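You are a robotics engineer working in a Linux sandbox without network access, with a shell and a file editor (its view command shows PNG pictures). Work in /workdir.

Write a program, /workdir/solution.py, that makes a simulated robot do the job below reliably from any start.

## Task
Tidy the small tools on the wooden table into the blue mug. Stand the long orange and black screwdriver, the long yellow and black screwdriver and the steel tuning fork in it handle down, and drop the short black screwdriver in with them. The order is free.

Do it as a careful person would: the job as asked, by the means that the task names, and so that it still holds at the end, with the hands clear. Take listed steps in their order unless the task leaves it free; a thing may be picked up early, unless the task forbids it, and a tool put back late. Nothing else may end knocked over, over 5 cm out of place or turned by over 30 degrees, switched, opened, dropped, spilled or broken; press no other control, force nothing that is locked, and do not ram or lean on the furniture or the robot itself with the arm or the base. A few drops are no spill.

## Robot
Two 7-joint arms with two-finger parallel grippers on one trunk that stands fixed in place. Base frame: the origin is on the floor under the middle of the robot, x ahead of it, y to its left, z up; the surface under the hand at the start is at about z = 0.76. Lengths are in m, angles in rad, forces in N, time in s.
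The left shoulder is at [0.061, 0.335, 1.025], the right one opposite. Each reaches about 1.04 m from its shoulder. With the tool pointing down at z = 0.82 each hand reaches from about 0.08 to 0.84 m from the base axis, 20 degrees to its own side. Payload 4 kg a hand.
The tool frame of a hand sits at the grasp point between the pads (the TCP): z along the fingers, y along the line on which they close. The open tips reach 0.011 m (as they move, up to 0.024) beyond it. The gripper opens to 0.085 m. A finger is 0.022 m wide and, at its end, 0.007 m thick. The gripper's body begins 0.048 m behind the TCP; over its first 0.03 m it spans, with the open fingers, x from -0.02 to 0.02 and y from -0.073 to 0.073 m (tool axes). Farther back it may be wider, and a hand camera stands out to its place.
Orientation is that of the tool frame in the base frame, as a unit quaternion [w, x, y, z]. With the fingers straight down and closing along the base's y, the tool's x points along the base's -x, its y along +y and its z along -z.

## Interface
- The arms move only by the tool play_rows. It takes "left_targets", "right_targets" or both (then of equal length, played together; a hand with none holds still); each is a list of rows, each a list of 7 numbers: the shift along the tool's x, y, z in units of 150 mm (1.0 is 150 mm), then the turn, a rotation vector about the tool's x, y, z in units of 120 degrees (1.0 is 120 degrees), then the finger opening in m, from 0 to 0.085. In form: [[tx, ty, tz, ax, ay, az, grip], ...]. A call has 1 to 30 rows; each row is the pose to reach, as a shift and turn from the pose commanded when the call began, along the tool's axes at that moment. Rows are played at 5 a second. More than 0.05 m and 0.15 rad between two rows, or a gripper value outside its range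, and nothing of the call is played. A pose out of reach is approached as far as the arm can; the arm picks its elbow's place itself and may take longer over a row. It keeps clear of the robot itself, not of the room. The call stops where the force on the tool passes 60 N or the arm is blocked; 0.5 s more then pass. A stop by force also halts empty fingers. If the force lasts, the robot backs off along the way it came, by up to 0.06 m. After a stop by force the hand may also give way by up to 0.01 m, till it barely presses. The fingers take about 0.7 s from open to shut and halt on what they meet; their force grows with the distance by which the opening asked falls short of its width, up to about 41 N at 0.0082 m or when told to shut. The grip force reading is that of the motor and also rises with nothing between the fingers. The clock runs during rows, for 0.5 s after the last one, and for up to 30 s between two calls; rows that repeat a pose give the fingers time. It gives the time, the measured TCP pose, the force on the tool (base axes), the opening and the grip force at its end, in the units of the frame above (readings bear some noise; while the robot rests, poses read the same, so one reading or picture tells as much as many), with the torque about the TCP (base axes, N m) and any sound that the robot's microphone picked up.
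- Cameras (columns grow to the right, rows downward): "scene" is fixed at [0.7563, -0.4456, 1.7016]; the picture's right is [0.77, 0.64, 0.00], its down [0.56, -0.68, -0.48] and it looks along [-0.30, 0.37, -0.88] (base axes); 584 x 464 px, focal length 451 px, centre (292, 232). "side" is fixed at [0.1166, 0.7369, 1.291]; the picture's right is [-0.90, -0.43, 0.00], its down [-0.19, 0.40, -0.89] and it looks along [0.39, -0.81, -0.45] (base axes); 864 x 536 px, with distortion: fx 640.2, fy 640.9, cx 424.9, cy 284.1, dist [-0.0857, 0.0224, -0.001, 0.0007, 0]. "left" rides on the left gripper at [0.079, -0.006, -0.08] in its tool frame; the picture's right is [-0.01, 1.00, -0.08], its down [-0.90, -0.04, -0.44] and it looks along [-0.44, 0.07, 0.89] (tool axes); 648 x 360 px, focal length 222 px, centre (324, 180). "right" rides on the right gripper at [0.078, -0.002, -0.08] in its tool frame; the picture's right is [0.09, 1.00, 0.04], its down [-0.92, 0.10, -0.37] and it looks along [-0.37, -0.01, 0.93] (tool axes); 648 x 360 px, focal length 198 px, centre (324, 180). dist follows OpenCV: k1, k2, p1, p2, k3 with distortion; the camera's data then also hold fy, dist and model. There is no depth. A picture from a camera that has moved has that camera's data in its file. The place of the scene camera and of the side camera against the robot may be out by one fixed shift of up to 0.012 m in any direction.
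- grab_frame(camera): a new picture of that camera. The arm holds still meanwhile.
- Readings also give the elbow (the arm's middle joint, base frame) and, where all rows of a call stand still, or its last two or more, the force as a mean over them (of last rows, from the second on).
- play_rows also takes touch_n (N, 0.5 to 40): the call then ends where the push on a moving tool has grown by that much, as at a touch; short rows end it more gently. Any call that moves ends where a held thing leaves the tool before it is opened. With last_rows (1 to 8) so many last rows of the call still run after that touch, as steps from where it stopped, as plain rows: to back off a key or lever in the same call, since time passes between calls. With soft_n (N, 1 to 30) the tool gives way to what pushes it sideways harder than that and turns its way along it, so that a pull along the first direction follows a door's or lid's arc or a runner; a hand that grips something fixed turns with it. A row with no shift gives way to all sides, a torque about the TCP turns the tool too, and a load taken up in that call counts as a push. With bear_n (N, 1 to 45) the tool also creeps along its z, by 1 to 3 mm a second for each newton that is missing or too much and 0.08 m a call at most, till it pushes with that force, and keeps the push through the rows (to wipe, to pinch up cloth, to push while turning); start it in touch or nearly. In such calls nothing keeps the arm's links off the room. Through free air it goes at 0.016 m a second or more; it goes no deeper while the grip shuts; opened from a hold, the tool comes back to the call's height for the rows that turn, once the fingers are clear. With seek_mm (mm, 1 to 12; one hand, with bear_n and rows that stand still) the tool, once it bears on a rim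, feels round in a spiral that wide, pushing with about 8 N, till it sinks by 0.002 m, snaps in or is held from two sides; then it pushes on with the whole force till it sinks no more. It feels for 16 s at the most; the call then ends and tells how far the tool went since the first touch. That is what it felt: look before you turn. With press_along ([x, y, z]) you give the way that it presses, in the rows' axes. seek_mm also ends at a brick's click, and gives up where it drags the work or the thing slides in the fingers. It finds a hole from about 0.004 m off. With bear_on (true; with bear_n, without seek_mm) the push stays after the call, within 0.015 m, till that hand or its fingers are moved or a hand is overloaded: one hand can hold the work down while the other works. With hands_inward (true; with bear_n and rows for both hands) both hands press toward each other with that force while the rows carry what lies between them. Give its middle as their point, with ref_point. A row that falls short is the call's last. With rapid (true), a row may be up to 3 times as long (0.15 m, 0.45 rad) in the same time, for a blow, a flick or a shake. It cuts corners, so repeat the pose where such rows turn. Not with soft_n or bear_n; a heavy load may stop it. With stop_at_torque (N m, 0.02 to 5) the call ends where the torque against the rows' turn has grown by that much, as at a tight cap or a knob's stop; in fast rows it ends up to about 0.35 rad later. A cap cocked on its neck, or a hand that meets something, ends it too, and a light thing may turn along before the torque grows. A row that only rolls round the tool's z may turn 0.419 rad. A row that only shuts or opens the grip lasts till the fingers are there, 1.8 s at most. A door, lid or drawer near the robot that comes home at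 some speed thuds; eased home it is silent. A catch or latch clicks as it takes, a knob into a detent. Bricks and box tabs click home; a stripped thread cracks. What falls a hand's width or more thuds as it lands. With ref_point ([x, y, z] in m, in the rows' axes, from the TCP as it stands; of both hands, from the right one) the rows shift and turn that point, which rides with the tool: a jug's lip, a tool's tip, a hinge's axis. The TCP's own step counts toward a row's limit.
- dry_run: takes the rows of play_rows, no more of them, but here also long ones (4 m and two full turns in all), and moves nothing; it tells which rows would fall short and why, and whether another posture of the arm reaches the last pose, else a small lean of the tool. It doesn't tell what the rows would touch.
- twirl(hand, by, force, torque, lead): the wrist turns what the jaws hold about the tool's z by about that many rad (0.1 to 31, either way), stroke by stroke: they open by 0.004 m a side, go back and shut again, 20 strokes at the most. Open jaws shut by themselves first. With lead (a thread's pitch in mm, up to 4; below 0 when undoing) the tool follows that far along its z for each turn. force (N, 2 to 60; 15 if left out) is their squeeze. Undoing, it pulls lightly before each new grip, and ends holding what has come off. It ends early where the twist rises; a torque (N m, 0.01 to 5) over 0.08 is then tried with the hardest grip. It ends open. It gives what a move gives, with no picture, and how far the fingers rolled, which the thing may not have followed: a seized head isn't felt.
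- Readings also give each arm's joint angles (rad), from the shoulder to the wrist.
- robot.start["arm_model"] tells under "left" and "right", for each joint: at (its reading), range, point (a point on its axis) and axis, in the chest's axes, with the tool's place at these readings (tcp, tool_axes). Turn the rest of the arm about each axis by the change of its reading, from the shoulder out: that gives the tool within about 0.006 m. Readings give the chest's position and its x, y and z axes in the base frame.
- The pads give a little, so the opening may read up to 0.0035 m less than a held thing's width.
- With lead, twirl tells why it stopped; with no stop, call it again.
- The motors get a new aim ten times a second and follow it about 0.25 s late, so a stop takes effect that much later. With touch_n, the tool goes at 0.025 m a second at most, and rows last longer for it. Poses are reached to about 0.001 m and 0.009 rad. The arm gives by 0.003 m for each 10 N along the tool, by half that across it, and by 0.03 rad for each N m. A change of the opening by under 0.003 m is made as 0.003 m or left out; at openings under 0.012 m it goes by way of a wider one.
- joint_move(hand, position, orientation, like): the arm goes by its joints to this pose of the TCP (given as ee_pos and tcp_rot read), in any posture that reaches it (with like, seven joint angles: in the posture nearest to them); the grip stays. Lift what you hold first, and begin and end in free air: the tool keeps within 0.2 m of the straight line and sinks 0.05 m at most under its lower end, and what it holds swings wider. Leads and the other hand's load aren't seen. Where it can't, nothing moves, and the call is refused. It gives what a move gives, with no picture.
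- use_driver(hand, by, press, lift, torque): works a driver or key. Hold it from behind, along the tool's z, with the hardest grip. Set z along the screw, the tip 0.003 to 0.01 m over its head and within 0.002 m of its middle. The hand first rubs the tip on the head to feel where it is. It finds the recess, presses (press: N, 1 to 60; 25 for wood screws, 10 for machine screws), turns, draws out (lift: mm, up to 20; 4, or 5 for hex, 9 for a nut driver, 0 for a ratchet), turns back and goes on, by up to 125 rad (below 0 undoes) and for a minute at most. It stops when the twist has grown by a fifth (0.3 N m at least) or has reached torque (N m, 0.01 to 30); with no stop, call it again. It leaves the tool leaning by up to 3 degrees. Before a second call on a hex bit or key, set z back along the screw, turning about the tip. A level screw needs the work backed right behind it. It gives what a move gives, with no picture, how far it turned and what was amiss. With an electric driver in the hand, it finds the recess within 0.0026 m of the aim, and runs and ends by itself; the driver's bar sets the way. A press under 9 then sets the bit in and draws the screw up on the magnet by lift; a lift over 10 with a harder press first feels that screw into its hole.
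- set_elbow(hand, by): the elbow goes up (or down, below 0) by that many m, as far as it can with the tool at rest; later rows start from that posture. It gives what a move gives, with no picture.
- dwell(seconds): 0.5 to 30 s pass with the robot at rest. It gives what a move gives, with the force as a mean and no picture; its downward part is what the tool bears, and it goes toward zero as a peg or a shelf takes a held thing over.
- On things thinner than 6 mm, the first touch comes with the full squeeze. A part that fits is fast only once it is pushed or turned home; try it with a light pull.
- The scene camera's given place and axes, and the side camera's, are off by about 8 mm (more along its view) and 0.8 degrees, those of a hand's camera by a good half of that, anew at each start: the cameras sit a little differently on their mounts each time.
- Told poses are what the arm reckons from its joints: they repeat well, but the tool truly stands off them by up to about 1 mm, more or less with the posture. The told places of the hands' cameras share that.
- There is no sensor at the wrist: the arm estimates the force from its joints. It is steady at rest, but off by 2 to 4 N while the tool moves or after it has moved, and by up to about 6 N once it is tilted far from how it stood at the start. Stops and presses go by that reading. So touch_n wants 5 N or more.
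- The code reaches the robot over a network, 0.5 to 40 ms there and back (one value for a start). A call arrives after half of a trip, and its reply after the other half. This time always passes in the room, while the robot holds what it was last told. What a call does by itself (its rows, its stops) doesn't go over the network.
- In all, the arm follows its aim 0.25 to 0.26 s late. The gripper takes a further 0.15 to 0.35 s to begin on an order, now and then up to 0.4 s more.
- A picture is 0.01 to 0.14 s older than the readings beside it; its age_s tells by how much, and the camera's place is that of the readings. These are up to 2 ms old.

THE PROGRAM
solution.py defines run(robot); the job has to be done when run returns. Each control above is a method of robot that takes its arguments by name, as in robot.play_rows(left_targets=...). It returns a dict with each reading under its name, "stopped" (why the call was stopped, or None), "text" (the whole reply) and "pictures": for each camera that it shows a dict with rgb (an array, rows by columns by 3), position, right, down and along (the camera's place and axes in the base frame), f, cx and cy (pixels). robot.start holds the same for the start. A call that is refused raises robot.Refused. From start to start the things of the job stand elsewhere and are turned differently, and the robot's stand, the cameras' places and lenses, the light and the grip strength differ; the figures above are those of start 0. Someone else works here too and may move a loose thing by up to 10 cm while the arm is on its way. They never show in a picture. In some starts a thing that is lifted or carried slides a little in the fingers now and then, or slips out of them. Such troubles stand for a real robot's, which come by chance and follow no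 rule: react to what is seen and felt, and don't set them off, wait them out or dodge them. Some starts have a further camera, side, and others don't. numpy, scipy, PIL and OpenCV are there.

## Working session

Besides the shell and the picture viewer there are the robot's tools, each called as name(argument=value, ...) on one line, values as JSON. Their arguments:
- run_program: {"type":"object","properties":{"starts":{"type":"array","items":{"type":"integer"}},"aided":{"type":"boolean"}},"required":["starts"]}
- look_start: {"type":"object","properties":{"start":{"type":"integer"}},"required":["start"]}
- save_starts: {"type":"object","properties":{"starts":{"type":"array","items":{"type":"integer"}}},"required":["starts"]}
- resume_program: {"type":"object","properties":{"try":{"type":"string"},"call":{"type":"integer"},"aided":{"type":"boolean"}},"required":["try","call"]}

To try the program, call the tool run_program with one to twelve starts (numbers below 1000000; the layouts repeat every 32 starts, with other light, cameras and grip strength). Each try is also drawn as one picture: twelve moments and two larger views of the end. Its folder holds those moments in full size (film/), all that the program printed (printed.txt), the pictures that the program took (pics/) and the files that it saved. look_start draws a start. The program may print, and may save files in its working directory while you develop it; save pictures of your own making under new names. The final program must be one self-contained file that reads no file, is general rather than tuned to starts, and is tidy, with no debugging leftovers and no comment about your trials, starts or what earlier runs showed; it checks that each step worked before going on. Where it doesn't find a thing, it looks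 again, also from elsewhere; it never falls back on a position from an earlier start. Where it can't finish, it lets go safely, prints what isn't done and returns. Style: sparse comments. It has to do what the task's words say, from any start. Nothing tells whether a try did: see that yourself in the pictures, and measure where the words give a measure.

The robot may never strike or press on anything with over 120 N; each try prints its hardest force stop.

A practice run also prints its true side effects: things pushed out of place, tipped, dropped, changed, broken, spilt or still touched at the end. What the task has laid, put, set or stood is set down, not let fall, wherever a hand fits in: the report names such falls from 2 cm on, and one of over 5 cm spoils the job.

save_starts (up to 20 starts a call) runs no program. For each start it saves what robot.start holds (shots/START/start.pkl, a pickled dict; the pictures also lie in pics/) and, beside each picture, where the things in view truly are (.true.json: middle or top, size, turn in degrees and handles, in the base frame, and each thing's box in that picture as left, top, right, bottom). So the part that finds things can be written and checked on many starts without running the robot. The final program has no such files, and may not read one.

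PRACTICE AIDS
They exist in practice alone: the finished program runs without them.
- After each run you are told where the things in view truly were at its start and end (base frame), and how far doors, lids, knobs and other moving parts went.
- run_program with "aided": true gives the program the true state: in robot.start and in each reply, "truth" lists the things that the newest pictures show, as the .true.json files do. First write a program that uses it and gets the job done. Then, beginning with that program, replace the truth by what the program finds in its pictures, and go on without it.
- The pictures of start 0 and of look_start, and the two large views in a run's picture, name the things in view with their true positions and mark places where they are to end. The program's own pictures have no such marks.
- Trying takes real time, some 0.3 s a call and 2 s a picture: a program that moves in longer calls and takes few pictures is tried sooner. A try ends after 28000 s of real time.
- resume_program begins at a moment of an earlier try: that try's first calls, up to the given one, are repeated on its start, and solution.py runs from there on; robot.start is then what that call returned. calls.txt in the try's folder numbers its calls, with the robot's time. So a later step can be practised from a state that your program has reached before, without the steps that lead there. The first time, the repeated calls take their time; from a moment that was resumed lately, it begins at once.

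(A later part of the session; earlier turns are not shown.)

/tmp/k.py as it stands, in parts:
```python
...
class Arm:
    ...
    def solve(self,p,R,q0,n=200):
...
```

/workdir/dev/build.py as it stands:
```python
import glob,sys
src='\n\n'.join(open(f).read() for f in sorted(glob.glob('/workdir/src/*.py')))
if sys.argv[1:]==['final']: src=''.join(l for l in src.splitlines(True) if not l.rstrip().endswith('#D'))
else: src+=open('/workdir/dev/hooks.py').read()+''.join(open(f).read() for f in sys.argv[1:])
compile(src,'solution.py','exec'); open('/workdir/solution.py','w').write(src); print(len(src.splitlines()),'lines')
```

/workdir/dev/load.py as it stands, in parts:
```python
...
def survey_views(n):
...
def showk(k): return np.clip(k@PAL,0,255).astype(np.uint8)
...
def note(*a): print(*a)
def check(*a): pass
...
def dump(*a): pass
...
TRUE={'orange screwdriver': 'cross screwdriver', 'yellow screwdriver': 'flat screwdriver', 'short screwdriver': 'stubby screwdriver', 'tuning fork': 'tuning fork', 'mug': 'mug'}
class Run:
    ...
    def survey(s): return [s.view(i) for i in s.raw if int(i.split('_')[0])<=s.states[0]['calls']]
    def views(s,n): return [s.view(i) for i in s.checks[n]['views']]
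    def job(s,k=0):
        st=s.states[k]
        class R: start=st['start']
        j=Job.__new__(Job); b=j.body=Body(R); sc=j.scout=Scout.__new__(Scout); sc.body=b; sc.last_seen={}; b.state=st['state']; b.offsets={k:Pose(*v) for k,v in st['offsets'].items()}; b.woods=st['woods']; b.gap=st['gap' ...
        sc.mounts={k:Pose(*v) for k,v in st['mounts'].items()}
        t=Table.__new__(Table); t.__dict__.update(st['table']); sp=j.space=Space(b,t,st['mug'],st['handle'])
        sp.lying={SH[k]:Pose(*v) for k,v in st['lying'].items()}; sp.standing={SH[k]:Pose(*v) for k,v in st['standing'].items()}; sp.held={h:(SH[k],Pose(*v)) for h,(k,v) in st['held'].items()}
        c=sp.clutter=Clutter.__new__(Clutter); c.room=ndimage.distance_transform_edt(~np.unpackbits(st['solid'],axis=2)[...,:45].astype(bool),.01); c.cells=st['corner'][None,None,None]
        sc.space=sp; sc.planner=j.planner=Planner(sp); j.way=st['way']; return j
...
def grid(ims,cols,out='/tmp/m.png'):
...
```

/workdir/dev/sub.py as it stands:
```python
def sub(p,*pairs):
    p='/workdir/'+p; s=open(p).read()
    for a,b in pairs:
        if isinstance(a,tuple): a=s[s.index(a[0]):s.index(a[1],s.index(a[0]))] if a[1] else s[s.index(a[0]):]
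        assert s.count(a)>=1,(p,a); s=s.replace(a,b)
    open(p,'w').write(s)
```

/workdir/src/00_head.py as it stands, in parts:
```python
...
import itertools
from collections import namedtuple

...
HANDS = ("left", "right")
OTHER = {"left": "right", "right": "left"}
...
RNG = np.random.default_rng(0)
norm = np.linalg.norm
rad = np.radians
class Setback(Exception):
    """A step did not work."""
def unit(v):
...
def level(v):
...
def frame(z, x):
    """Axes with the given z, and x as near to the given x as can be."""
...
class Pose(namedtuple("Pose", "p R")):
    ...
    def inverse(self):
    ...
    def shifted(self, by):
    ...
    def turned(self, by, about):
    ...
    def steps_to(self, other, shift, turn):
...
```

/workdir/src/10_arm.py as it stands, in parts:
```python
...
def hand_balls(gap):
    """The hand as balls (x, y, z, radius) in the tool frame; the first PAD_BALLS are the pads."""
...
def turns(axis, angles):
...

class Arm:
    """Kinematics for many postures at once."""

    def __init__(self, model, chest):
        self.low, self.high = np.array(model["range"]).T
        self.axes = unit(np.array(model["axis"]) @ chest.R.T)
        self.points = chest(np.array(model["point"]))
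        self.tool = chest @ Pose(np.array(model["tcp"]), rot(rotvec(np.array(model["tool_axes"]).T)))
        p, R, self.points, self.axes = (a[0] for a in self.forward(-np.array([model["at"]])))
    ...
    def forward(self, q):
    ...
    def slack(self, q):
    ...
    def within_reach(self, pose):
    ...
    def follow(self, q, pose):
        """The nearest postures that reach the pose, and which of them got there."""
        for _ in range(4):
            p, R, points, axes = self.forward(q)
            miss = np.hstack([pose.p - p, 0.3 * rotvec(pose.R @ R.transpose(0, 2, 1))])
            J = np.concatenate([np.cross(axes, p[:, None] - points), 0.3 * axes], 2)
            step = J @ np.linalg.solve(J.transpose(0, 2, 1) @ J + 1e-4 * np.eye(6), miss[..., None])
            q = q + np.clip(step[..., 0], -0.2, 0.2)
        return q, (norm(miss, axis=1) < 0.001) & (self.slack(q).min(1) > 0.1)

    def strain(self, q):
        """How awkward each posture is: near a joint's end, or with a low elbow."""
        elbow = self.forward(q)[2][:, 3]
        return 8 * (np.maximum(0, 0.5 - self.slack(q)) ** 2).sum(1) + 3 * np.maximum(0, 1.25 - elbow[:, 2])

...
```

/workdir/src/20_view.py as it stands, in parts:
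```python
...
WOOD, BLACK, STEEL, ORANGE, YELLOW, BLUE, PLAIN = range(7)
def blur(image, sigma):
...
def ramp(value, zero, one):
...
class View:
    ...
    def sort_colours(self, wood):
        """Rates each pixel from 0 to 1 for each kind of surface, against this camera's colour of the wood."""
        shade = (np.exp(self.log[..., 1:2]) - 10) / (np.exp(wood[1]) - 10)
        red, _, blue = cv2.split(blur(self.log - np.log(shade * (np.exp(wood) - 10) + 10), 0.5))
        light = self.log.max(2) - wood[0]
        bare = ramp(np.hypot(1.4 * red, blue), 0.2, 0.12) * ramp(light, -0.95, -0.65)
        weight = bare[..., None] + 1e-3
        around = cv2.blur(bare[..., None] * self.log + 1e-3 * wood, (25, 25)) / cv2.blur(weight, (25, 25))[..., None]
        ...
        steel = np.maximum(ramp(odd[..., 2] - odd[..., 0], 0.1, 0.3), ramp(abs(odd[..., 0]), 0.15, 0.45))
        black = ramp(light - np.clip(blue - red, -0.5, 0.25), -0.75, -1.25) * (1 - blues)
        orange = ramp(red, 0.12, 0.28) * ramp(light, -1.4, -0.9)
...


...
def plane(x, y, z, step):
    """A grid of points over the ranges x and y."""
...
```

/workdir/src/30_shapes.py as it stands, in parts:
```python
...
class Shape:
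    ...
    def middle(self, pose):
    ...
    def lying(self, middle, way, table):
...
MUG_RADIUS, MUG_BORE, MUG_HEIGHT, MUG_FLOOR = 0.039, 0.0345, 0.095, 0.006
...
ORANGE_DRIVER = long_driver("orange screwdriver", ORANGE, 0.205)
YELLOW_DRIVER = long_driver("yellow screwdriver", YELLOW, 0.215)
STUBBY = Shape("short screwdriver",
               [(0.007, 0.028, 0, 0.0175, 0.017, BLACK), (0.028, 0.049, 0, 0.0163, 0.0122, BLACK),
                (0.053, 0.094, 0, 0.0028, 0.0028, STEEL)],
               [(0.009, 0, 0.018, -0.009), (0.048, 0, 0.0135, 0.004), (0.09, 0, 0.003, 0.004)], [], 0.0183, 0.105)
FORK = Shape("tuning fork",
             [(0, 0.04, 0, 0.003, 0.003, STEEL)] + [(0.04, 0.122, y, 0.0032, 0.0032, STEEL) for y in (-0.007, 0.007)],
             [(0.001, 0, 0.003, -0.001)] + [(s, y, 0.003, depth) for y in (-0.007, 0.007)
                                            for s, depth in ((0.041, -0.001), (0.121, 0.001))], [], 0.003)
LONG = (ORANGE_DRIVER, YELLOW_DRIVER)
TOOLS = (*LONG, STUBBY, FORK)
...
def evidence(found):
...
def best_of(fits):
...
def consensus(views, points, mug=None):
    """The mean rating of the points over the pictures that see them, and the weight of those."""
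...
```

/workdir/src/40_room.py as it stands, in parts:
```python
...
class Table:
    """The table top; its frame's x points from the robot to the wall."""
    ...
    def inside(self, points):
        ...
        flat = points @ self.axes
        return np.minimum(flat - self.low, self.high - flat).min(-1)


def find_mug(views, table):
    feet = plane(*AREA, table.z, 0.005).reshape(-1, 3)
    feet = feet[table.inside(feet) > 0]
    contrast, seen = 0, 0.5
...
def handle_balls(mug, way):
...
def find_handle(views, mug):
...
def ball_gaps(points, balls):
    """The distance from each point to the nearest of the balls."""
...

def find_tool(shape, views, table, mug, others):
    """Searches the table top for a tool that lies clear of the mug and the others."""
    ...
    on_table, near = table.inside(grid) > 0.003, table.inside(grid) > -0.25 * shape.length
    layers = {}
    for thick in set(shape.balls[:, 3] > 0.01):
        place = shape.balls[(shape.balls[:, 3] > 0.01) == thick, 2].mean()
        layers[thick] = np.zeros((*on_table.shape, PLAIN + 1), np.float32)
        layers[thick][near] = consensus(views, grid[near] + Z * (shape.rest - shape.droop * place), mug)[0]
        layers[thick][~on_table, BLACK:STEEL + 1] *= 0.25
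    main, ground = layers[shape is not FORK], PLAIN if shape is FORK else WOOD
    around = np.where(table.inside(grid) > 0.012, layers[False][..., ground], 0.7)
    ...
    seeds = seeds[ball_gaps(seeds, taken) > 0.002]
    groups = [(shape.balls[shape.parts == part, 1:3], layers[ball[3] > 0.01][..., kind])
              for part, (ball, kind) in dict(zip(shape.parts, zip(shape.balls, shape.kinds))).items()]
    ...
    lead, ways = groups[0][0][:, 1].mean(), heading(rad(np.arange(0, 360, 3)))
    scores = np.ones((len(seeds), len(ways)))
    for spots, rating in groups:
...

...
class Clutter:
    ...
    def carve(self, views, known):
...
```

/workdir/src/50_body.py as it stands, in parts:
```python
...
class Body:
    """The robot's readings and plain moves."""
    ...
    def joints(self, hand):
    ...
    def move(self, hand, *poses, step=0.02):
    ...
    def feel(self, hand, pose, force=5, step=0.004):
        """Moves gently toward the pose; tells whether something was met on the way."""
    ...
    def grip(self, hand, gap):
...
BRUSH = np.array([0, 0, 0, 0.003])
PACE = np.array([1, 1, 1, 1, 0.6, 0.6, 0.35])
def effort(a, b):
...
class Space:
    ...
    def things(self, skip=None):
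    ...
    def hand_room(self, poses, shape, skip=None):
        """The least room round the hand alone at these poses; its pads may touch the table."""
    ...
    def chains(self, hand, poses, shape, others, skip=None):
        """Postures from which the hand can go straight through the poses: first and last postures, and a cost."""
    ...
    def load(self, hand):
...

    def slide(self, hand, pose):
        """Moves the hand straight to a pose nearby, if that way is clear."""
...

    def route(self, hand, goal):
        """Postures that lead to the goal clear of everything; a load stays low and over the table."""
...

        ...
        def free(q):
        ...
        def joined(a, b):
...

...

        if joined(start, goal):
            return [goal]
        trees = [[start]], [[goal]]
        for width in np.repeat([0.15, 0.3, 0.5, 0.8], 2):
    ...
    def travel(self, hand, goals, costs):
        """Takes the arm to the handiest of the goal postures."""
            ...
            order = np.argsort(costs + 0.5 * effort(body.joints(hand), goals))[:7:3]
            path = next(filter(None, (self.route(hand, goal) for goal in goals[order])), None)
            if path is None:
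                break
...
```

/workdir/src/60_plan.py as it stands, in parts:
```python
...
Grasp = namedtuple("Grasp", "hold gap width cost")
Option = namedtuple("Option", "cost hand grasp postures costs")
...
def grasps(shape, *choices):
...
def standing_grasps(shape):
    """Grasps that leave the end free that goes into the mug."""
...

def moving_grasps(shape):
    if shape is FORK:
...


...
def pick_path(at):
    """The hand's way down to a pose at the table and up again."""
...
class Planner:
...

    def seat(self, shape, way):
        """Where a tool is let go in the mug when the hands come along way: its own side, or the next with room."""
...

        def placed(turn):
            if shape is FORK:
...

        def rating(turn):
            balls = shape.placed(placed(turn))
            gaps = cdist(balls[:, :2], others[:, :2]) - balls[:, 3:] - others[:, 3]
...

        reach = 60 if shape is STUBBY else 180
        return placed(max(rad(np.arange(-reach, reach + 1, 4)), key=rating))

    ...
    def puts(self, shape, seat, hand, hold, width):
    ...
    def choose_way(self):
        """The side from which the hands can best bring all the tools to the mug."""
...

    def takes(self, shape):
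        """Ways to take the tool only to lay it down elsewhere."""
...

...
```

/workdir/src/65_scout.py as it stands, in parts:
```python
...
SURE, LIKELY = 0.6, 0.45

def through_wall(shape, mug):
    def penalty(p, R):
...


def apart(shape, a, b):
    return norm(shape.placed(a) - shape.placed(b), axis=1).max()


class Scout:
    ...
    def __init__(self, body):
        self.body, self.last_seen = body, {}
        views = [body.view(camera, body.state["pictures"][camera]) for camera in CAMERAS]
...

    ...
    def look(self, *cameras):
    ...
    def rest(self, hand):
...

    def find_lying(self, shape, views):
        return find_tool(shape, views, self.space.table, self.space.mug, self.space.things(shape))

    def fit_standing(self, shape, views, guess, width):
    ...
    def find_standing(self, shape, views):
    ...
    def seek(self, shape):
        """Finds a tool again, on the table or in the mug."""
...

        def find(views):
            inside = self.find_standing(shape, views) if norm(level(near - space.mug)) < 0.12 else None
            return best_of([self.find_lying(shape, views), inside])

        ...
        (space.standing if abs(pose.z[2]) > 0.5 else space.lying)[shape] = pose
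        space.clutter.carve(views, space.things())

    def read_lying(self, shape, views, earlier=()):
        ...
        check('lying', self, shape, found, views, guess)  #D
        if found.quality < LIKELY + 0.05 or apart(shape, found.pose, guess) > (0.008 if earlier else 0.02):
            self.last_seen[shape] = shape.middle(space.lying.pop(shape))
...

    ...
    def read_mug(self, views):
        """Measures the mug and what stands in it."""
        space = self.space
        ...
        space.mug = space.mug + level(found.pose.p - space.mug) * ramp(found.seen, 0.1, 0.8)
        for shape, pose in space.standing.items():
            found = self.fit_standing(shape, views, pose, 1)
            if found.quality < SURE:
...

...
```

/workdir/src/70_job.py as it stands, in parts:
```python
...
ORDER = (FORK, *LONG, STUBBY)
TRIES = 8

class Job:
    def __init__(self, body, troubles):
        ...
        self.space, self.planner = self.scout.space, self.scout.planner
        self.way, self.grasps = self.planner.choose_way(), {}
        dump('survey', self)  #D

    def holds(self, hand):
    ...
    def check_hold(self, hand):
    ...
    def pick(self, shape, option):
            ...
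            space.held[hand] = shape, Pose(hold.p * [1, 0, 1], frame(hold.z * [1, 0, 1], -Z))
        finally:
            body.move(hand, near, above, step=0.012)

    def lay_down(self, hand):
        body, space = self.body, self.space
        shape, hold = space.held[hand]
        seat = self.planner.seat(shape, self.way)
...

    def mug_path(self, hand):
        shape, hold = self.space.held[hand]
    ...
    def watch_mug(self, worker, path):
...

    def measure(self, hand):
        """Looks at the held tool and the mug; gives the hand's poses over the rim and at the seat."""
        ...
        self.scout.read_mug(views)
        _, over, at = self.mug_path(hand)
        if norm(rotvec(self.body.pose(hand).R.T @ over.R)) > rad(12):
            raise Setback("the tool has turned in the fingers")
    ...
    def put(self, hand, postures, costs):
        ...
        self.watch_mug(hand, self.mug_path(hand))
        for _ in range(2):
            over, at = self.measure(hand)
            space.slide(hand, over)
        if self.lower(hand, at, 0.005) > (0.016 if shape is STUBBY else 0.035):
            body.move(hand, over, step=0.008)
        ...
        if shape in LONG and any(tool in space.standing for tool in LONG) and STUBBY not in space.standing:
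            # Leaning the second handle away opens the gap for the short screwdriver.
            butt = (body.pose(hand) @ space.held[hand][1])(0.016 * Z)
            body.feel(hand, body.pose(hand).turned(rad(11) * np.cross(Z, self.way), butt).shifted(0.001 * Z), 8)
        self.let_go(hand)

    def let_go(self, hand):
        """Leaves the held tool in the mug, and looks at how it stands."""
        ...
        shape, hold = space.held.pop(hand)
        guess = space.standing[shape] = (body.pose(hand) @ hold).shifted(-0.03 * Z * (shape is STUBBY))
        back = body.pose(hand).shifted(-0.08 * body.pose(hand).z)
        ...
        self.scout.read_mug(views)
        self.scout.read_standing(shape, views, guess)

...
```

```bash
cd /workdir && grep candid runs/021_start5/log.txt | tail -4 | cut -c1-220; cat > /tmp/a.py <<'EOF'
exec(open('/workdir/dev/load.py').read())
r=Run('021_start5'); j=r.job(0); V=r.views(75); table=j.space.table
g=plane((.3,1.05),(-.62,.62),table.z+.015,.002)
k,w=consensus(V,g,j.space.mug)
ims=[cv2.resize(np.uint8(v.rgb[...,::-1]*(.5+.5*v.clear[...,None])),(430,260)) for v in V]+[cv2.resize(showk(k[...,:6]),(430,260))]
grid(ims,3)
EOF
python3 /tmp/a.py
```

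```text
[263 568s]   candidates short screwdriver [(0.37, 0.0, 0.27, True), (0.42, 0.0, 0.23, True), (0.38, 0.0, 0.23, True), (0.39, 0.0, 0.21, True), (0.42, 0.0, 0.2, True), (0.36, 0.0, 0.19, True)]
[268 576s]   candidates short screwdriver [(0.37, 0.0, 0.27, True), (0.42, 0.0, 0.23, True), (0.38, 0.0, 0.23, True), (0.39, 0.0, 0.21, True), (0.4, 0.0, 0.2, True), (0.36, 0.0, 0.19, True)]
[274 588s]   candidates short screwdriver [(0.84, 2.5, 0.13, True), (0.45, 0.7, 0.13, True), (0.31, 1.0, 0.12, True), (0.44, 2.6, 0.11, True), (0.44, 0.2, 0.1, True), (0.46, 0.6, 0.1, True)]
[313 644s]   candidates short screwdriver [(0.38, 0.2, 0.34, True), (0.31, 0.2, 0.23, True), (0.27, 0.2, 0.18, True), (0.35, 0.3, 0.17, True), (0.27, 0.3, 0.16, True), (0.3, 0.3, 0.16, True)]
```

View /tmp/m.png

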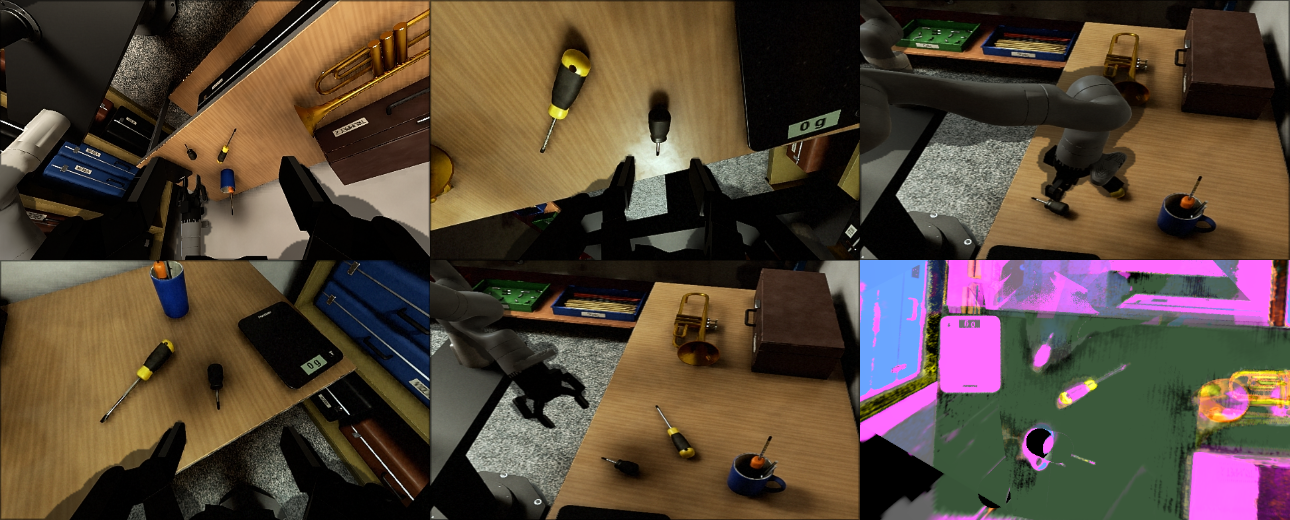

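```bash
cd /workdir && python3 - <<'EOF'
exec(open('dev/sub.py').read())
sub('src/10_arm.py',
('''    def strain(self''','''    def steer(self, q, point, places):
        """The nearest postures that bring a point of the tool to the places, however the tool is turned."""
        for _ in range(8):
            p, R, points, axes = self.forward(q)
            J = np.cross(axes, (p + R @ point)[:, None] - points)
            q = q + joint_step(J, places - p - R @ point)
        return q

    def strain(self'''),
('''            J = np.concatenate([np.cross(axes, p[:, None] - points), 0.3 * axes], 2)
            step = J @ np.linalg.solve(J.transpose(0, 2, 1) @ J + 1e-4 * np.eye(6), miss[..., None])
            q = q + np.clip(step[..., 0], -0.2, 0.2)
''','''            q = q + joint_step(np.concatenate([np.cross(axes, p[:, None] - points), 0.3 * axes], 2), miss)
'''),
('''            J = np.cross(axes, (p + R @ point)[:, None] - points)
            q = q + joint_step(J, places - p - R @ point)
''','''            at = p + R @ point
            q = q + joint_step(np.cross(axes, at[:, None] - points), places - at)
'''),
('''class Arm:''','''def joint_step(J, miss):
    step = J @ np.linalg.solve(J.transpose(0, 2, 1) @ J + 1e-4 * np.eye(J.shape[2]), miss[..., None])
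    return np.clip(step[..., 0], -0.2, 0.2)


class Arm:'''))
sub('src/40_room.py',
('''        return np.minimum(flat - self.low, self.high - flat).min(-1)
''','''        return np.minimum(flat - self.low, self.high - flat).min(-1)

    def inward(self, points, margin):
        """The shift that takes the points that far from the edges over which a thing could fall."""
        return np.maximum(0, self.low + margin - points @ self.axes) @ self.axes.T
'''),
("def find_tool(shape, views, table, mug, others):","def find_tool(shape, views, table, mug, others, hint=None):"),
('''        layers[thick][near] = consensus(views, grid[near] + Z * (shape.rest - shape.droop * place), mug)[0]
''','''        layers[thick][near], seen[near] = consensus(views, grid[near] + Z * (shape.rest - shape.droop * place), mug)
'''),
("    layers = {}\n    for thick","    layers, seen = {}, np.zeros(near.shape)\n    for thick"),
(("    main, ground = ","    groups = [("),'''    main, thin = layers[shape is not FORK], layers[False]
    ground = thin[..., PLAIN] if shape is FORK else 0.8 * (1 - thin[..., [BLACK, ORANGE, YELLOW]].sum(2))
    around = np.where(table.inside(grid) > 0.012, np.maximum(ground, thin[..., WOOD] * (shape is not FORK)), 0.7)
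    likely = ((main[..., shape.kinds[0]] > 0.3) & (blur(around, 8) > 0.2))[::2, ::2]
    seeds, odds = grid[::2, ::2][likely], ramp(seen[::2, ::2][likely], -0.05, 0.3)
    odds *= ball_gaps(seeds, taken) > 0.002
    if hint is not None:
        odds *= 1 + ramp(norm(level(seeds - hint), axis=1), 0.3, 0.15)
'''),
("scores = np.ones((len(seeds), len(ways)))","scores = np.outer(odds, np.ones(len(ways)))"))
sub('src/50_body.py',
(("    def slide(self","    def route(self"),'''    def can_slide(self, hand, pose):
        """Whether the hand and its load can go straight to a pose nearby."""
        body = self.body
        shape, q = np.vstack([hand_balls(body.width(hand)), *self.load(hand)]) - BRUSH, body.joints(hand)[None]
        for step in body.pose(hand).steps_to(pose, 0.01, 0.05):
            q = body.arms[hand].follow(q, step)[0]
            if min(body.arms[hand].slack(q).min(), self.hand_room([step], shape)) < 0:
                return False
        return body.arms[hand].within_reach(pose)

    def low_routes(self, hand, goal):
        """Routes that keep the load low, first those from which it would fall most harmlessly."""
        arm, start, (shape, hold) = self.body.arms[hand], self.body.joints(hand), self.held[hand]
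        ends = [arm.pose(q)(shape.middle(hold)) for q in (start, goal)]

        def arc(bulge, count):
            return np.linspace(*ends, count) + np.outer(np.sin(np.linspace(0, np.pi, count)), bulge)

        def risk(bulge):
            places = arc(bulge, 12)
            below = level(places) + Z * (self.table.z + 0.01)
            hazard = (ramp(self.clutter.gaps(below), 0.1, 0) + ramp(norm(below - self.mug, axis=1), 0.15, 0.05)
                      + (norm(self.table.inward(below, 0.25), axis=1) / 0.15) ** 2)
            return ((0.5 + hazard) * (places[:, 2] - self.table.z)).mean() + 0.15 * norm(bulge)

        count = 3 + int(abs((goal - start) * PACE).max() / 0.45)
        sideways = np.linspace(-0.14, 0.14, 5)
        for bulge in sorted(itertools.product(sideways, sideways, (0.01, 0.06, 0.12)), key=risk):
            q = arm.steer(np.linspace(start, goal, count), shape.middle(hold), arc(bulge, count))
            if arm.slack(q[1:]).min() > 0.1:
                yield list(q)

'''),
('''        if joined(start, goal):
            return [goal]
''','''        for path in itertools.chain(self.low_routes(hand, goal) if hand in self.held else [], [[start, goal]]):
            if free(np.array(path)).all() and all(map(joined, path, path[1:])):
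                if hand in self.held: note('  route', len(path), [((arm.pose(q)(self.held[hand][0].middle(self.held[hand][1])) - Z * self.table.z) * 100).round().astype(int).tolist() for q in path])  #D
                return path[1:]
        if not detours:
            return None
        note('  DETOUR', hand, hand in self.held)  #D
'''),
("def route(self, hand, goal):","def route(self, hand, goal, detours):"),
('''            path = next(filter(None, (self.route(hand, goal) for goal in goals[order])), None)
''','''            routes = (self.route(hand, goal, detours) for detours in (False, True) for goal in goals[order])
            path = next(filter(None, routes), None)
'''))
sub('src/60_plan.py',
(("    def seat(self","        def placed"),'''    def leeway(self, shape, seat):
        """The room that each tool in the mug leaves for this one to come down to the seat."""
        balls, room = shape.placed(seat), {}
        for tool, pose in self.space.standing.items():
            if tool is not shape:
                other = tool.placed(pose)[tool.balls[:, 2] > 0.06 * (tool is FORK)]
                gaps = cdist(balls[:, :2], other[:, :2]) - balls[:, 3:] - other[:, 3]
                room[tool] = gaps[balls[:, 2:3] < other[:, 2] + 0.04].min(initial=1.0)
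        return room

    def seat(self, shape, way):
        """Where a tool is let go in the mug when the hands come along way: its own side, or the next with room."""
        floor = self.space.mug + Z * MUG_FLOOR

'''),
(("            balls = shape.placed(placed(turn))","        reach = 60"),'''            return min([0, *self.leeway(shape, placed(turn)).values()]) - 0.0006 * abs(turn)

'''),
('''    def mug_path(self''','''    def leaning(self, pose, way):
        """A standing screwdriver with its top leant away from the hands, which opens a gap for the short one."""
        butt, across = pose(0.016 * Z), np.cross(Z, way)
        collar = self.space.mug + Z * MUG_HEIGHT + 0.011 * way + 0.0165 * np.sign((butt - self.space.mug) @ across) * across
        return pose.turned(np.cross(pose.z, unit(collar - butt)), butt)

    def mug_path(self'''),
('''    def takes(self''','''    def regrips(self, shape, goal, way):
        """Ways to take hold of a tool in the mug and bring it to the goal."""
        pose, found = self.space.standing[shape], []
        for hand, turn, grasp in itertools.product(HANDS, rad(range(-90, 91, 30)), upper_grasps(shape)):
            start, end = (Pose(at.p, frame(at.z, -turns(Z, angle) @ way)) @ grasp.hold.inverse()
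                          for at, angle in ((pose, turn), (goal, turn * (shape is not FORK))))
            path = [start.shifted(-0.07 * start.z), start, end, end.shifted(-0.08 * end.z)]
            q, _, costs = self.space.chains(hand, path, hand_balls(grasp.gap) - BRUSH, self.resting[OTHER[hand]], shape)
            if len(q):
                costs = costs + 0.3 * abs(turn) + 3 * (shape is FORK) * (start.z @ pose.R[:, 1]) ** 2
                found.append(Option(costs.min(), hand, grasp, q, costs))
        return sorted(found, key=lambda option: option.cost)

    def takes(self'''),
('''def moving_grasps''','''def upper_grasps(shape):
    """Grasps on a tool that stands in the mug."""
    place, width = (0.115 if shape is FORK else 0.16), standing_grasps(shape)[0].width
    axes = (frame(-np.cos(tilt) * X - np.sin(tilt) * Z, Z) for tilt in rad([0, 15, 30]))
    return [Grasp(Pose(place * Z - 0.016 * R[:, 2], R).inverse(), width + 0.014, width, 0) for R in axes]


def moving_grasps'''))
sub('src/65_scout.py',
(("def through_wall","def apart"),'''def misfit(shape, mug):
    """A penalty for poses in which a tool goes through the mug or hovers in it."""
    def penalty(p, R):
        centres = p[:, None] + shape.balls[:, :3] @ R.transpose(0, 2, 1) - mug
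        through = (norm(centres[..., :2], axis=2) + shape.balls[:, 3] - MUG_BORE) * (centres[..., 2] < MUG_HEIGHT)
        foot = np.minimum(p[:, 2], p[:, 2] + shape.length * R[:, 2, 2]) - mug[2] - MUG_FLOOR
        return 20 * np.maximum(0, np.maximum(through.max(1), -foot) - 0.001) + 4 * abs(foot) * (shape is not STUBBY)
    return penalty


'''),
("through_wall(shape","misfit(shape"),
("def find_lying(self, shape, views):","def find_lying(self, shape, views, hint=None):"),
("self.space.things(shape))\n","self.space.things(shape), hint)\n"),
("[self.find_lying(shape, views), inside]","[self.find_lying(shape, views, near), inside]"),
("if found.quality < LIKELY + 0.05 or apart(shape, found.pose, guess) > (0.008 if earlier else 0.02):",
 "least, most = (0.38, 0.008) if earlier else (0.5, 0.02)\n        if found.quality < least or apart(shape, found.pose, guess) > most:"),
('''"""Measures the mug and what stands in it."""''','''"""Checks that the mug still stands where it did."""'''),
(("        for shape, pose in space.standing.items():\n            found",None),'''
    def read_contents(self, views):
        """Measures how each tool stands in the mug; one that is missing there has to be sought."""
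        space = self.space
        for shape, pose in reversed(list(space.standing.items())):
            found = self.fit_standing(shape, views, pose, 1)
            if found.quality < SURE:
                wider = self.fit_standing(shape, views, pose, 3.5)
                if wider.quality < 0.5:
                    wider = best_of([wider, self.find_standing(shape, views)])
                found = wider if evidence(wider) > max(evidence(found), 0.07) + 0.08 else found
            check('standing', self, shape, found, views, pose)  #D
            if evidence(found) > 0.08:
                space.standing[shape] = found.pose
                self.confirmed.add(shape)
            elif shape not in self.confirmed or evidence(found) < -0.05:
                self.last_seen[shape] = space.standing.pop(shape).p
                raise Setback(f"the {shape.name} is not where it was put")
'''),
("self.body, self.last_seen = body, {}","self.body, self.last_seen, self.confirmed = body, {}, set()"),
("        space.clutter.carve(views, space.things())\n","        self.confirmed.add(shape)\n        space.clutter.carve(views, space.things())\n"))
sub('src/70_job.py',
("TRIES = 8","STEPS = 24"),
("self.way, self.grasps = self.planner.choose_way(), {}","self.way, self.grasps = self.planner.choose_way(), {}\n        self.steps, self.setbacks, self.straightened = Counter(), Counter(), Counter()"),
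('''        finally:
            body.move(hand, near, above, step=0.012)
''','''        finally:
            body.move(hand, near, step=0.012)
            inward = space.table.inward(shape.middle(above @ grasp.hold), 0.17) * (hand in space.held)
            inside = [pose.shifted(inward) for pose in (near, above) if inward.any()]
            body.move(hand, *[pose for pose in inside if space.can_slide(hand, pose)] or [above], step=0.012)
'''),
('''    def measure(self, hand):''','''    def measure(self, hand, contents):'''),
("        _, over, at = self.mug_path(hand)\n        if norm","        if contents:\n            self.scout.read_contents(views)\n        _, over, at = self.mug_path(hand)\n        if norm"),
('''        for _ in range(2):
            over, at = self.measure(hand)
            space.slide(hand, over)
''','''        for contents in True, False:
            over, at = self.measure(hand, contents)
            if self.in_the_way(shape) or not space.can_slide(hand, over):
                raise Setback(f"there is no room for the {shape.name}")
            body.move(hand, over)
'''),
(("            # Leaning the second","        self.let_go(hand)"),'''            hold = space.held[hand][1]
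            self.ease(hand, self.planner.leaning(body.pose(hand) @ hold, self.way))
'''),
('''    def let_go(self''','''    def ease(self, hand, pose):
        """Takes the held tool to another pose on the mug's floor."""
        self.body.feel(hand, (pose @ self.space.held[hand][1].inverse()).shifted(0.001 * Z), 8)

    def let_go(self'''),
("        guess = space.standing[shape] = (","        self.scout.confirmed.discard(shape)\n        space.standing[shape] = ("),
(("        self.scout.read_standing",None),'''        self.scout.read_contents(views)

    def in_the_way(self, shape):
        """The tool in the mug, if any, that has to be straightened for this one to go down."""
        if shape in self.space.standing:
            room = self.planner.leeway(shape, self.space.standing[shape])
            tight = [tool for tool in LONG if tool in room]
        else:
            room = self.planner.leeway(shape, self.planner.seat(shape, self.way))
            tight = [tool for tool in room if tool is not STUBBY and room[tool] < (-0.009 if shape is STUBBY else -0.006)]
        tight = [tool for tool in tight if self.straightened[tool] < 2]
        if room: note('  leeway', shape.name, [round(1000 * r) for r in room.values()])  #D
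        return min(tight, key=lambda tool: (self.straightened[tool], room[tool]), default=None)

    def straighten(self, shape):
        body, space, scout, planner = self.body, self.space, self.scout, self.planner

        def goal():
            paired = shape in LONG and all(tool in space.standing for tool in LONG)
            return planner.leaning(space.standing[shape], self.way) if paired else planner.seat(shape, self.way)

        self.straightened[shape] += 1
        note('STRAIGHTEN', shape.name); dump('straighten', self)  #D
        _, hand, grasp, postures, costs = self.choose(shape, planner.regrips(shape, goal(), self.way))
        scout.rest(OTHER[hand])
        space.travel(hand, postures, costs)
        back = body.pose(hand)
        self.watch_mug(hand, [back.shifted(0.08 * back.z)])
        views = scout.look()
        scout.read_mug(views)
        scout.read_contents(views)
        pose = Pose(space.standing[shape].p, frame(space.standing[shape].z, -back.z))
        at = pose @ grasp.hold.inverse()
        body.gap[hand], self.grasps[hand] = grasp.gap, grasp
        body.move(hand, at.shifted(-0.05 * at.z), step=0.005)
        if not body.feel(hand, at):
            body.grip(hand, 0)
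        note('width', body.width(hand), body.pose(hand).p - at.p)  #D
        end = goal() if shape is FORK else Pose(goal().p, frame(goal().z, -back.z))
        space.held[hand] = shape, body.pose(hand).inverse() @ pose
        if self.holds(hand):
            self.ease(hand, end)
        self.let_go(hand)

    def choose(self, shape, options):
        """The best option, or after several setbacks another one."""
        if not options:
            raise Setback(f"no hand can get at the {shape.name}")
        return options[max(0, self.setbacks[shape] - 2) % len(options)]

    def advance(self, shape):
        """Takes the next step toward having the tool in the mug."""
        space, planner = self.space, self.planner
        seat, blocker = planner.seat(shape, self.way), self.in_the_way(shape)
        if space.held:
            (hand, (_, hold)), = space.held.items()
            self.check_hold(hand)
            postures, _, costs = planner.puts(shape, seat, hand, hold, self.body.width(hand))
            if len(postures) and not blocker and self.steps[shape] % 8:
                self.put(hand, postures, costs)
            else:
                self.lay_down(hand)
        elif blocker:
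            self.straighten(blocker)
        elif shape in space.lying:
            options = planner.options(shape, space.lying[shape], [seat])[0]
            self.pick(shape, self.choose(shape, options or planner.takes(shape)))
        elif shape not in space.standing:
            self.scout.seek(shape)

    def done(self, shape):
        pose = self.space.standing.get(shape)
        return pose is not None and pose.p[2] - self.space.mug[2] < (0.121 if shape is STUBBY else 0.045)

    def work(self):
        while True:
            held = [shape for shape, _ in self.space.held.values()]
            todo = [shape for shape in held or ORDER if not self.done(shape) and self.steps[shape] < STEPS]
            if not todo:
                return
            self.steps[todo[0]] += 1
            try:
                self.advance(todo[0])
            except self.troubles as why:
                note('SETBACK', why); dump('setback', self)  #D
                self.setbacks[todo[0]] += 1
                self.reasons[todo[0]] = why

    def withdraw(self):
        """Sets down what is still held, and takes the hands away."""
        body, space = self.body, self.space
        for hand in list(space.held):
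            with suppress(*self.troubles):
                body.feel(hand, body.pose(hand).shifted(Z * (space.table.z - body.pose(hand).p[2])))
                body.grip(hand, self.grasps[hand].gap)
                del space.held[hand]
                body.move(hand, pick_path(body.pose(hand))[0], step=0.008)
        for hand in HANDS * 2:
            with suppress(*self.troubles):
                self.scout.rest(hand)


def run(robot):
    troubles = Setback, robot.Refused
    try:
        job = Job(Body(robot), troubles)
    except troubles as why:
        print(f"Not done: no tool is in the mug ({why}).")
        return
    job.work()
    job.withdraw()
    for shape in itertools.filterfalse(job.done, ORDER):
        print(f"Not done: the {shape.name} is not down in the mug ({job.reasons.get(shape, 'it sits too high')}).")
'''),
("self.way, self.grasps = self.planner.choose_way(), {}","self.way, self.grasps, self.reasons = self.planner.choose_way(), {}, {}"))
sub('src/00_head.py',("from collections import namedtuple","from collections import Counter, namedtuple\nfrom contextlib import suppress"))
sub('dev/load.py',("sc.last_seen={};","sc.last_seen={}; sc.confirmed=set(TOOLS); j.steps,j.setbacks,j.straightened=Counter(),Counter(),Counter();"))
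EOF
cat > dev/x_bad.py <<'EOF'

# scenario: leave the first long driver slid across the mug, and don't lean the second
_let_go, _ease = Job.let_go, Job.ease
def let_go(self, hand):
    shape, hold = self.space.held[hand]
    if shape is ORANGE_DRIVER and not self.straightened[shape]:
        out = turns(Z, rad(RNG.choice([80, 120]))) @ self.way
        _ease(self, hand, Pose(self.space.mug + Z * 0.008 - 0.016 * out, frame(Z + 0.33 * out, -self.way)))
    _let_go(self, hand)
def ease(self, hand, pose):
    if self.space.held[hand][0] in self.space.standing: _ease(self, hand, pose)
Job.let_go, Job.ease = let_go, ease
EOF
python3 dev/build.py dev/x_bad.py
cat > /tmp/a.py <<'EOF'
exec(open('/workdir/dev/load.py').read())
r=Run('021_start5'); j=r.job(0); j.space.lying.pop(STUBBY)
for n in 68,74: j.scout.find_lying(STUBBY,r.views(n),np.array([.52,-.02,.76]))
for s in 1,3,4,5:
    r=Run(f'021_start{s}')
    for k in [i for i,s in enumerate(r.states) if s['tag']=='put'][:4]:
        j=r.job(k); (hand,(shape,hold)),=j.space.held.items()
        q,_,c=j.planner.puts(shape,j.planner.seat(shape,j.way),hand,hold,j.body.width(hand)); j.in_the_way(shape)
        t=time.time(); next(filter(None,(j.space.route(hand,g,d) for d in (0,1) for g in q[np.argsort(c+.5*effort(j.body.joints(hand),q))[:7:3]])),None); print(round(time.time()-t,1),end='')
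EOF
python3 /tmp/a.py | cut -c1-200
```

```text
1780 lines
  candidates short screwdriver [(0.78, 1.4, 0.85, True), (0.41, 1.5, 0.8, True), (0.77, 1.4, 0.74, True), (0.45, 1.1, 0.68, True), (0.46, 1.2, 0.67, True), (0.76, 1.4, 0.56, True)]
  candidates short screwdriver [(0.4, 1.3, 0.84, True), (0.81, 1.2, 0.77, True), (0.82, 1.2, 0.74, True), (0.44, 1.4, 0.74, True), (0.4, 0.9, 0.68, True), (0.4, 1.3, 0.63, True)]
  route 5 [[40, 4, 10], [47, 7, 13], [54, 9, 16], [61, 11, 18], [67, 13, 19]]
0.0  leeway orange screwdriver [4]
  route 4 [[50, 13, 11], [49, 13, 16], [54, 14, 20], [65, 14, 23]]
0.0  leeway yellow screwdriver [17, -1]
  route 6 [[74, -8, 11], [72, -8, 14], [70, -7, 17], [69, -4, 19], [67, 2, 21], [65, 10, 23]]
0.0  leeway short screwdriver [28, -2, -3]
  route 5 [[35, -6, 11], [42, -1, 14], [49, 3, 16], [56, 7, 17], [64, 12, 18]]
0.0  route 6 [[28, 18, 10], [37, 7, 12], [45, -1, 15], [50, -3, 16], [52, -1, 18], [53, 5, 19]]
0.0  leeway orange screwdriver [1]
  route 5 [[38, 6, 11], [41, -5, 15], [44, -9, 18], [48, -6, 20], [51, 4, 23]]
0.0  leeway yellow screwdriver [5, 0]
  route 5 [[74, -18, 11], [69, -18, 15], [64, -15, 18], [60, -8, 21], [55, 2, 23]]
0.0  leeway short screwdriver [23, -4, -5]
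  route 5 [[36, -10, 11], [40, -7, 14], [44, -5, 16], [48, -2, 17], [52, 1, 18]]
0.0  route 5 [[33, -3, 10], [39, -4, 13], [45, -4, 16], [51, -5, 18], [57, -5, 19]]
0.0  leeway orange screwdriver [1]
  route 5 [[44, 15, 11], [47, 16, 15], [50, 13, 18], [53, 6, 21], [55, -4, 23]]
0.0  leeway yellow screwdriver [18, -1]
  route 5 [[66, -18, 10], [68, -21, 14], [67, -20, 18], [62, -15, 21], [54, -7, 23]]
0.0  leeway short screwdriver [27, -4, -4]
  route 5 [[34, -16, 11], [39, -8, 14], [44, -4, 16], [48, -3, 17], [53, -5, 18]]
0.0  route 6 [[53, -11, 10], [58, -10, 13], [63, -10, 15], [68, -10, 17], [72, -9, 18], [77, -9, 19]]
0.0  leeway orange screwdriver [3]
  route 5 [[59, 11, 11], [63, 6, 15], [68, 2, 18], [72, -2, 21], [76, -7, 23]]
0.0  leeway yellow screwdriver [19, -2]
  route 6 [[70, 11, 11], [71, 11, 14], [71, 9, 17], [72, 5, 19], [73, -2, 21], [73, -10, 23]]
0.0  leeway yellow screwdriver [27, -1]
  route 3 [[82, -12, 23], [70, 4, 24], [73, -8, 23]]
0.0
```

```bash
cd /workdir && python3 - <<'EOF'
exec(open('dev/sub.py').read())
sub('src/20_view.py',
('''        black = ramp(''','''        glare = cv2.morphologyEx(self.log.min(2), cv2.MORPH_OPEN, np.ones((15, 15), np.uint8))
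        steel *= 1 - ramp(glare - wood[2], 0.1, 0.2) * ramp(self.log.min(2) - glare, 0.2, 0.08)
        black = ramp('''))
sub('src/40_room.py',
(("    main, thin = ","    likely = "),'''    main, thin = layers[shape is not FORK], layers[False]
    around = np.where(table.inside(grid) > 0.012, np.maximum(thin[..., PLAIN], thin[..., WOOD] * (shape is not FORK)), 0.7)
'''))
EOF
cat > dev/t_survey.py <<'EOF'
exec(open('/workdir/dev/load.py').read())
def note(*a):
    global C; C=a[-1]
def sets():
    for a in sys.argv[1:]:
        if a.isdigit(): V,T,_=survey_views(int(a)); yield a,V,T
        else: r=Run(a); yield a,r.survey(),r.states[0]['truth']
for name,V,T in sets():
    table=Table(V); m=find_mug(V,table); mug=level(m.pose.p)+Z*table.z; others=handle_balls(mug,find_handle(V,mug)); out=[name,'mug %.2f'%m.quality]
    for s in TOOLS:
        f=find_tool(s,V,table,mug,others); others=np.vstack([others,s.placed(f.pose)])
        k=[c[0]>=f.quality-.03 for c in C].index(True); false=[c for c in C if c[0]<f.quality-.06]
        out+=['| %s e%.0f q%.2f s%.2f r%d f%.2f/%.2f'%(s.name[:2],1000*norm(level(s.middle(f.pose)-T[TRUE[s.name]]['centre'])),f.quality,C[k][2],k,max([c[0] for c in false],default=0),max([c[2] for c in false],default=0))]
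    print(*out,flush=True)
EOF
cat > /tmp/a.py <<'EOF'
exec(open('/workdir/dev/load.py').read())
r=Run('021_start5'); j=r.job(0); j.space.lying.pop(STUBBY);j.space.lying[YELLOW_DRIVER]=r.job(-1).space.lying[YELLOW_DRIVER]
for n in 68,74: j.scout.find_lying(STUBBY,r.views(n),np.array([.52,-.02,.76]))
EOF
python3 /tmp/a.py; (python3 dev/t_survey.py 1 2 3 5 6 7 020_start0 > /tmp/o1 &  python3 dev/t_survey.py 9 12 13 14 16 19 021_start4 > /tmp/o2; wait); cat /tmp/o1 /tmp/o2
```

```text
  candidates short screwdriver [(0.78, 1.4, 0.95, True), (0.41, 1.5, 0.81, True), (0.41, 1.5, 0.5, True), (0.77, 1.4, 0.48, True), (0.77, 1.4, 0.47, True), (0.76, 1.4, 0.41, True)]
  candidates short screwdriver [(0.81, 1.2, 0.75, True), (0.44, 1.4, 0.68, True), (0.37, 1.3, 0.59, True), (0.78, 1.2, 0.54, True), (0.79, 1.2, 0.41, True), (0.37, 1.4, 0.4, True)]
1 mug 0.95 | or e1 q0.84 s0.40 r0 f0.35/0.15 | ye e1 q0.83 s0.12 r0 f0.00/0.00 | sh e0 q0.94 s0.51 r0 f0.30/0.33 | tu e1 q0.79 s0.80 r0 f0.54/0.39
2 mug 0.97 | or e2 q0.77 s0.37 r0 f0.00/0.00 | ye e1 q0.79 s0.25 r0 f0.00/0.00 | sh e0 q0.80 s0.46 r0 f0.35/0.39 | tu e1 q0.80 s0.81 r0 f0.54/0.36
3 mug 0.92 | or e2 q0.79 s0.45 r0 f0.00/0.00 | ye e1 q0.81 s0.34 r0 f0.00/0.00 | sh e1 q0.82 s0.59 r0 f0.31/0.40 | tu e1 q0.73 s0.52 r0 f0.47/0.25
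5 mug 0.92 | or e3 q0.73 s0.32 r0 f0.00/0.00 | ye e2 q0.82 s0.22 r0 f0.00/0.00 | sh e2 q0.87 s0.39 r0 f0.44/0.27 | tu e1 q0.75 s0.65 r0 f0.50/0.35
6 mug 0.91 | or e2 q0.73 s0.26 r0 f0.00/0.00 | ye e3 q0.78 s0.23 r0 f0.00/0.00 | sh e0 q0.84 s0.63 r0 f0.28/0.29 | tu e1 q0.72 s0.63 r0 f0.49/0.36
7 mug 0.90 | or e2 q0.74 s0.31 r0 f0.00/0.00 | ye e1 q0.87 s0.30 r0 f0.00/0.00 | sh e1 q0.82 s0.24 r0 f0.50/0.23 | tu e2 q0.64 s0.40 r0 f0.58/0.25
020_start0 mug 0.81 | or e1 q0.73 s0.39 r0 f0.00/0.00 | ye e1 q0.80 s0.21 r0 f0.00/0.00 | sh e1 q0.81 s0.53 r0 f0.44/0.29 | tu e0 q0.72 s0.35 r0 f0.51/0.23
9 mug 0.87 | or e2 q0.79 s0.35 r0 f0.00/0.00 | ye e2 q0.82 s0.15 r0 f0.00/0.00 | sh e0 q0.82 s0.40 r0 f0.44/0.25 | tu e1 q0.68 s0.70 r0 f0.51/0.33
12 mug 0.83 | or e2 q0.67 s0.27 r0 f0.00/0.00 | ye e1 q0.76 s0.13 r0 f0.00/0.00 | sh e0 q0.91 s0.50 r0 f0.28/0.28 | tu e1 q0.75 s0.74 r0 f0.52/0.38
13 mug 0.96 | or e2 q0.79 s0.28 r0 f0.33/0.12 | ye e1 q0.79 s0.12 r0 f0.00/0.00 | sh e0 q0.89 s0.51 r0 f0.43/0.27 | tu e0 q0.77 s0.82 r0 f0.53/0.39
14 mug 0.97 | or e1 q0.73 s0.36 r0 f0.00/0.00 | ye e1 q0.81 s0.27 r0 f0.00/0.00 | sh e1 q0.81 s0.23 r0 f0.51/0.16 | tu e1 q0.70 s0.75 r0 f0.50/0.39
16 mug 0.86 | or e2 q0.74 s0.42 r0 f0.00/0.00 | ye e1 q0.80 s0.40 r0 f0.00/0.00 | sh e0 q0.77 s0.46 r0 f0.35/0.35 | tu e0 q0.72 s0.72 r0 f0.48/0.36
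19 mug 0.91 | or e2 q0.75 s0.33 r0 f0.00/0.00 | ye e2 q0.74 s0.12 r0 f0.00/0.00 | sh e1 q0.82 s0.54 r0 f0.42/0.39 | tu e1 q0.70 s0.72 r0 f0.44/0.34
021_start4 mug 0.86 | or e1 q0.77 s0.46 r0 f0.00/0.00 | ye e0 q0.77 s0.18 r0 f0.00/0.00 | sh e1 q0.79 s0.44 r0 f0.44/0.25 | tu e2 q0.75 s0.67 r0 f0.50/0.30
```

```bash
cd /workdir && python3 dev/build.py dev/x_bad.py
```

```text
1781 lines
```

run_program(starts=[6,9], aided=true)

```text
start 6: the program ran to its end; ended at 437 s after 271 calls; force stops 0; side effects: none; picture: runs/022_start6/film.png
truly, at the start (base frame, m): cross screwdriver middle [0.308, 0.162, 0.781], turned -45.0 degrees; mug middle [0.573, 0.188, 0.813], turned 90.0 degrees; flat screwdriver middle [0.67, -0.16, 0.781], turned -163.0 degrees; tuning fork middle [0.362, -0.026, 0.768], turned -127.0 degrees; stubby screwdriver middle [0.486, -0.138, 0.782], turned 102.0 degrees; kitchen scale middle [0.424, -0.331, 0.774], turned -66.0 degrees; kitchen scale tare button middle [0.368, -0.416, 0.784], slid to -0.0 (shut 0.0, open 0.002)
truly, at the end (base frame, m): cross screwdriver middle [0.559, 0.179, 0.874], turned 107.0 degrees; mug middle [0.575, 0.186, 0.813], turned 85.0 degrees; flat screwdriver middle [0.593, 0.175, 0.879], turned 81.0 degrees; tuning fork middle [0.583, 0.193, 0.833], turned 71.0 degrees; stubby screwdriver middle [0.569, 0.144, 0.821], turned -105.0 degrees; trumpet middle [0.382, 0.54, 0.823], turned -66.0 degrees; kitchen scale tare button middle [0.368, -0.416, 0.784], slid to -0.0 (shut 0.0, open 0.002); kitchen scale middle [0.424, -0.331, 0.774], turned -66.0 degrees; trumpet third valve middle [0.435, 0.558, 0.789], slid to -0.0 (shut 0.0, open 0.015); trumpet second valve middle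 [0.425, 0.581, 0.788], slid to -0.0 (shut 0.0, open 0.015)
truly, parts that move: kitchen scale tare button slides from 0 (shut) to 2 (open) mm: -0 at the start, -0 to -0 on the way, -0 at the end; trumpet third valve slides from 0 (shut) to 15 (open) mm: -0 at the start, -0 to -0 on the way, -0 at the end; trumpet second valve slides from 0 (shut) to 15 (open) mm: -0 at the start, -0 to -0 on the way, -0 at the end; trumpet first valve slides from 0 (shut) to 15 (open) mm: -0 at the start, -0 to -0 on the way, -0 at the end; trumpet case lid turns from 0 (shut) to 92 (open) degrees: -0 at the start, -0 to -0 on the way, -0 at the end

start 9: the program ran to its end; ended at 469 s after 252 calls; force stops 0; side effects: none; picture: runs/022_start9/film.png
truly, at the start (base frame, m): cross screwdriver middle [0.614, 0.282, 0.776], turned -142.0 degrees; mug middle [0.519, 0.096, 0.808], turned 156.0 degrees; flat screwdriver middle [0.747, -0.248, 0.776], turned 64.0 degrees; tuning fork middle [0.417, 0.239, 0.764], turned 47.0 degrees; stubby screwdriver middle [0.48, -0.019, 0.777], turned -171.0 degrees; kitchen scale tare button middle [0.441, -0.257, 0.78], slid to -0.0 (shut 0.0, open 0.002); kitchen scale middle [0.517, -0.188, 0.77], turned -81.0 degrees; trumpet middle [0.463, 0.617, 0.819], turned -89.0 degrees
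truly, at the end (base frame, m): cross screwdriver middle [0.515, 0.089, 0.869], turned -150.0 degrees; mug middle [0.519, 0.095, 0.808], turned 156.0 degrees; flat screwdriver middle [0.554, 0.101, 0.875], turned 80.0 degrees; tuning fork middle [0.535, 0.115, 0.828], turned 95.0 degrees; stubby screwdriver middle [0.537, 0.064, 0.824], turned -105.0 degrees; trumpet middle [0.463, 0.617, 0.819], turned -89.0 degrees; kitchen scale tare button middle [0.441, -0.257, 0.78], slid to -0.0 (shut 0.0, open 0.002)
truly, parts that move: kitchen scale tare button slides from 0 (shut) to 2 (open) mm: -0 at the start, -0 to -0 on the way, -0 at the end; trumpet third valve slides from 0 (shut) to 15 (open) mm: -0 at the start, -0 to -0 on the way, -0 at the end; trumpet case lid turns from 0 (shut) to 92 (open) degrees: -0 at the start, -0 to -0 on the way, -0 at the end
```

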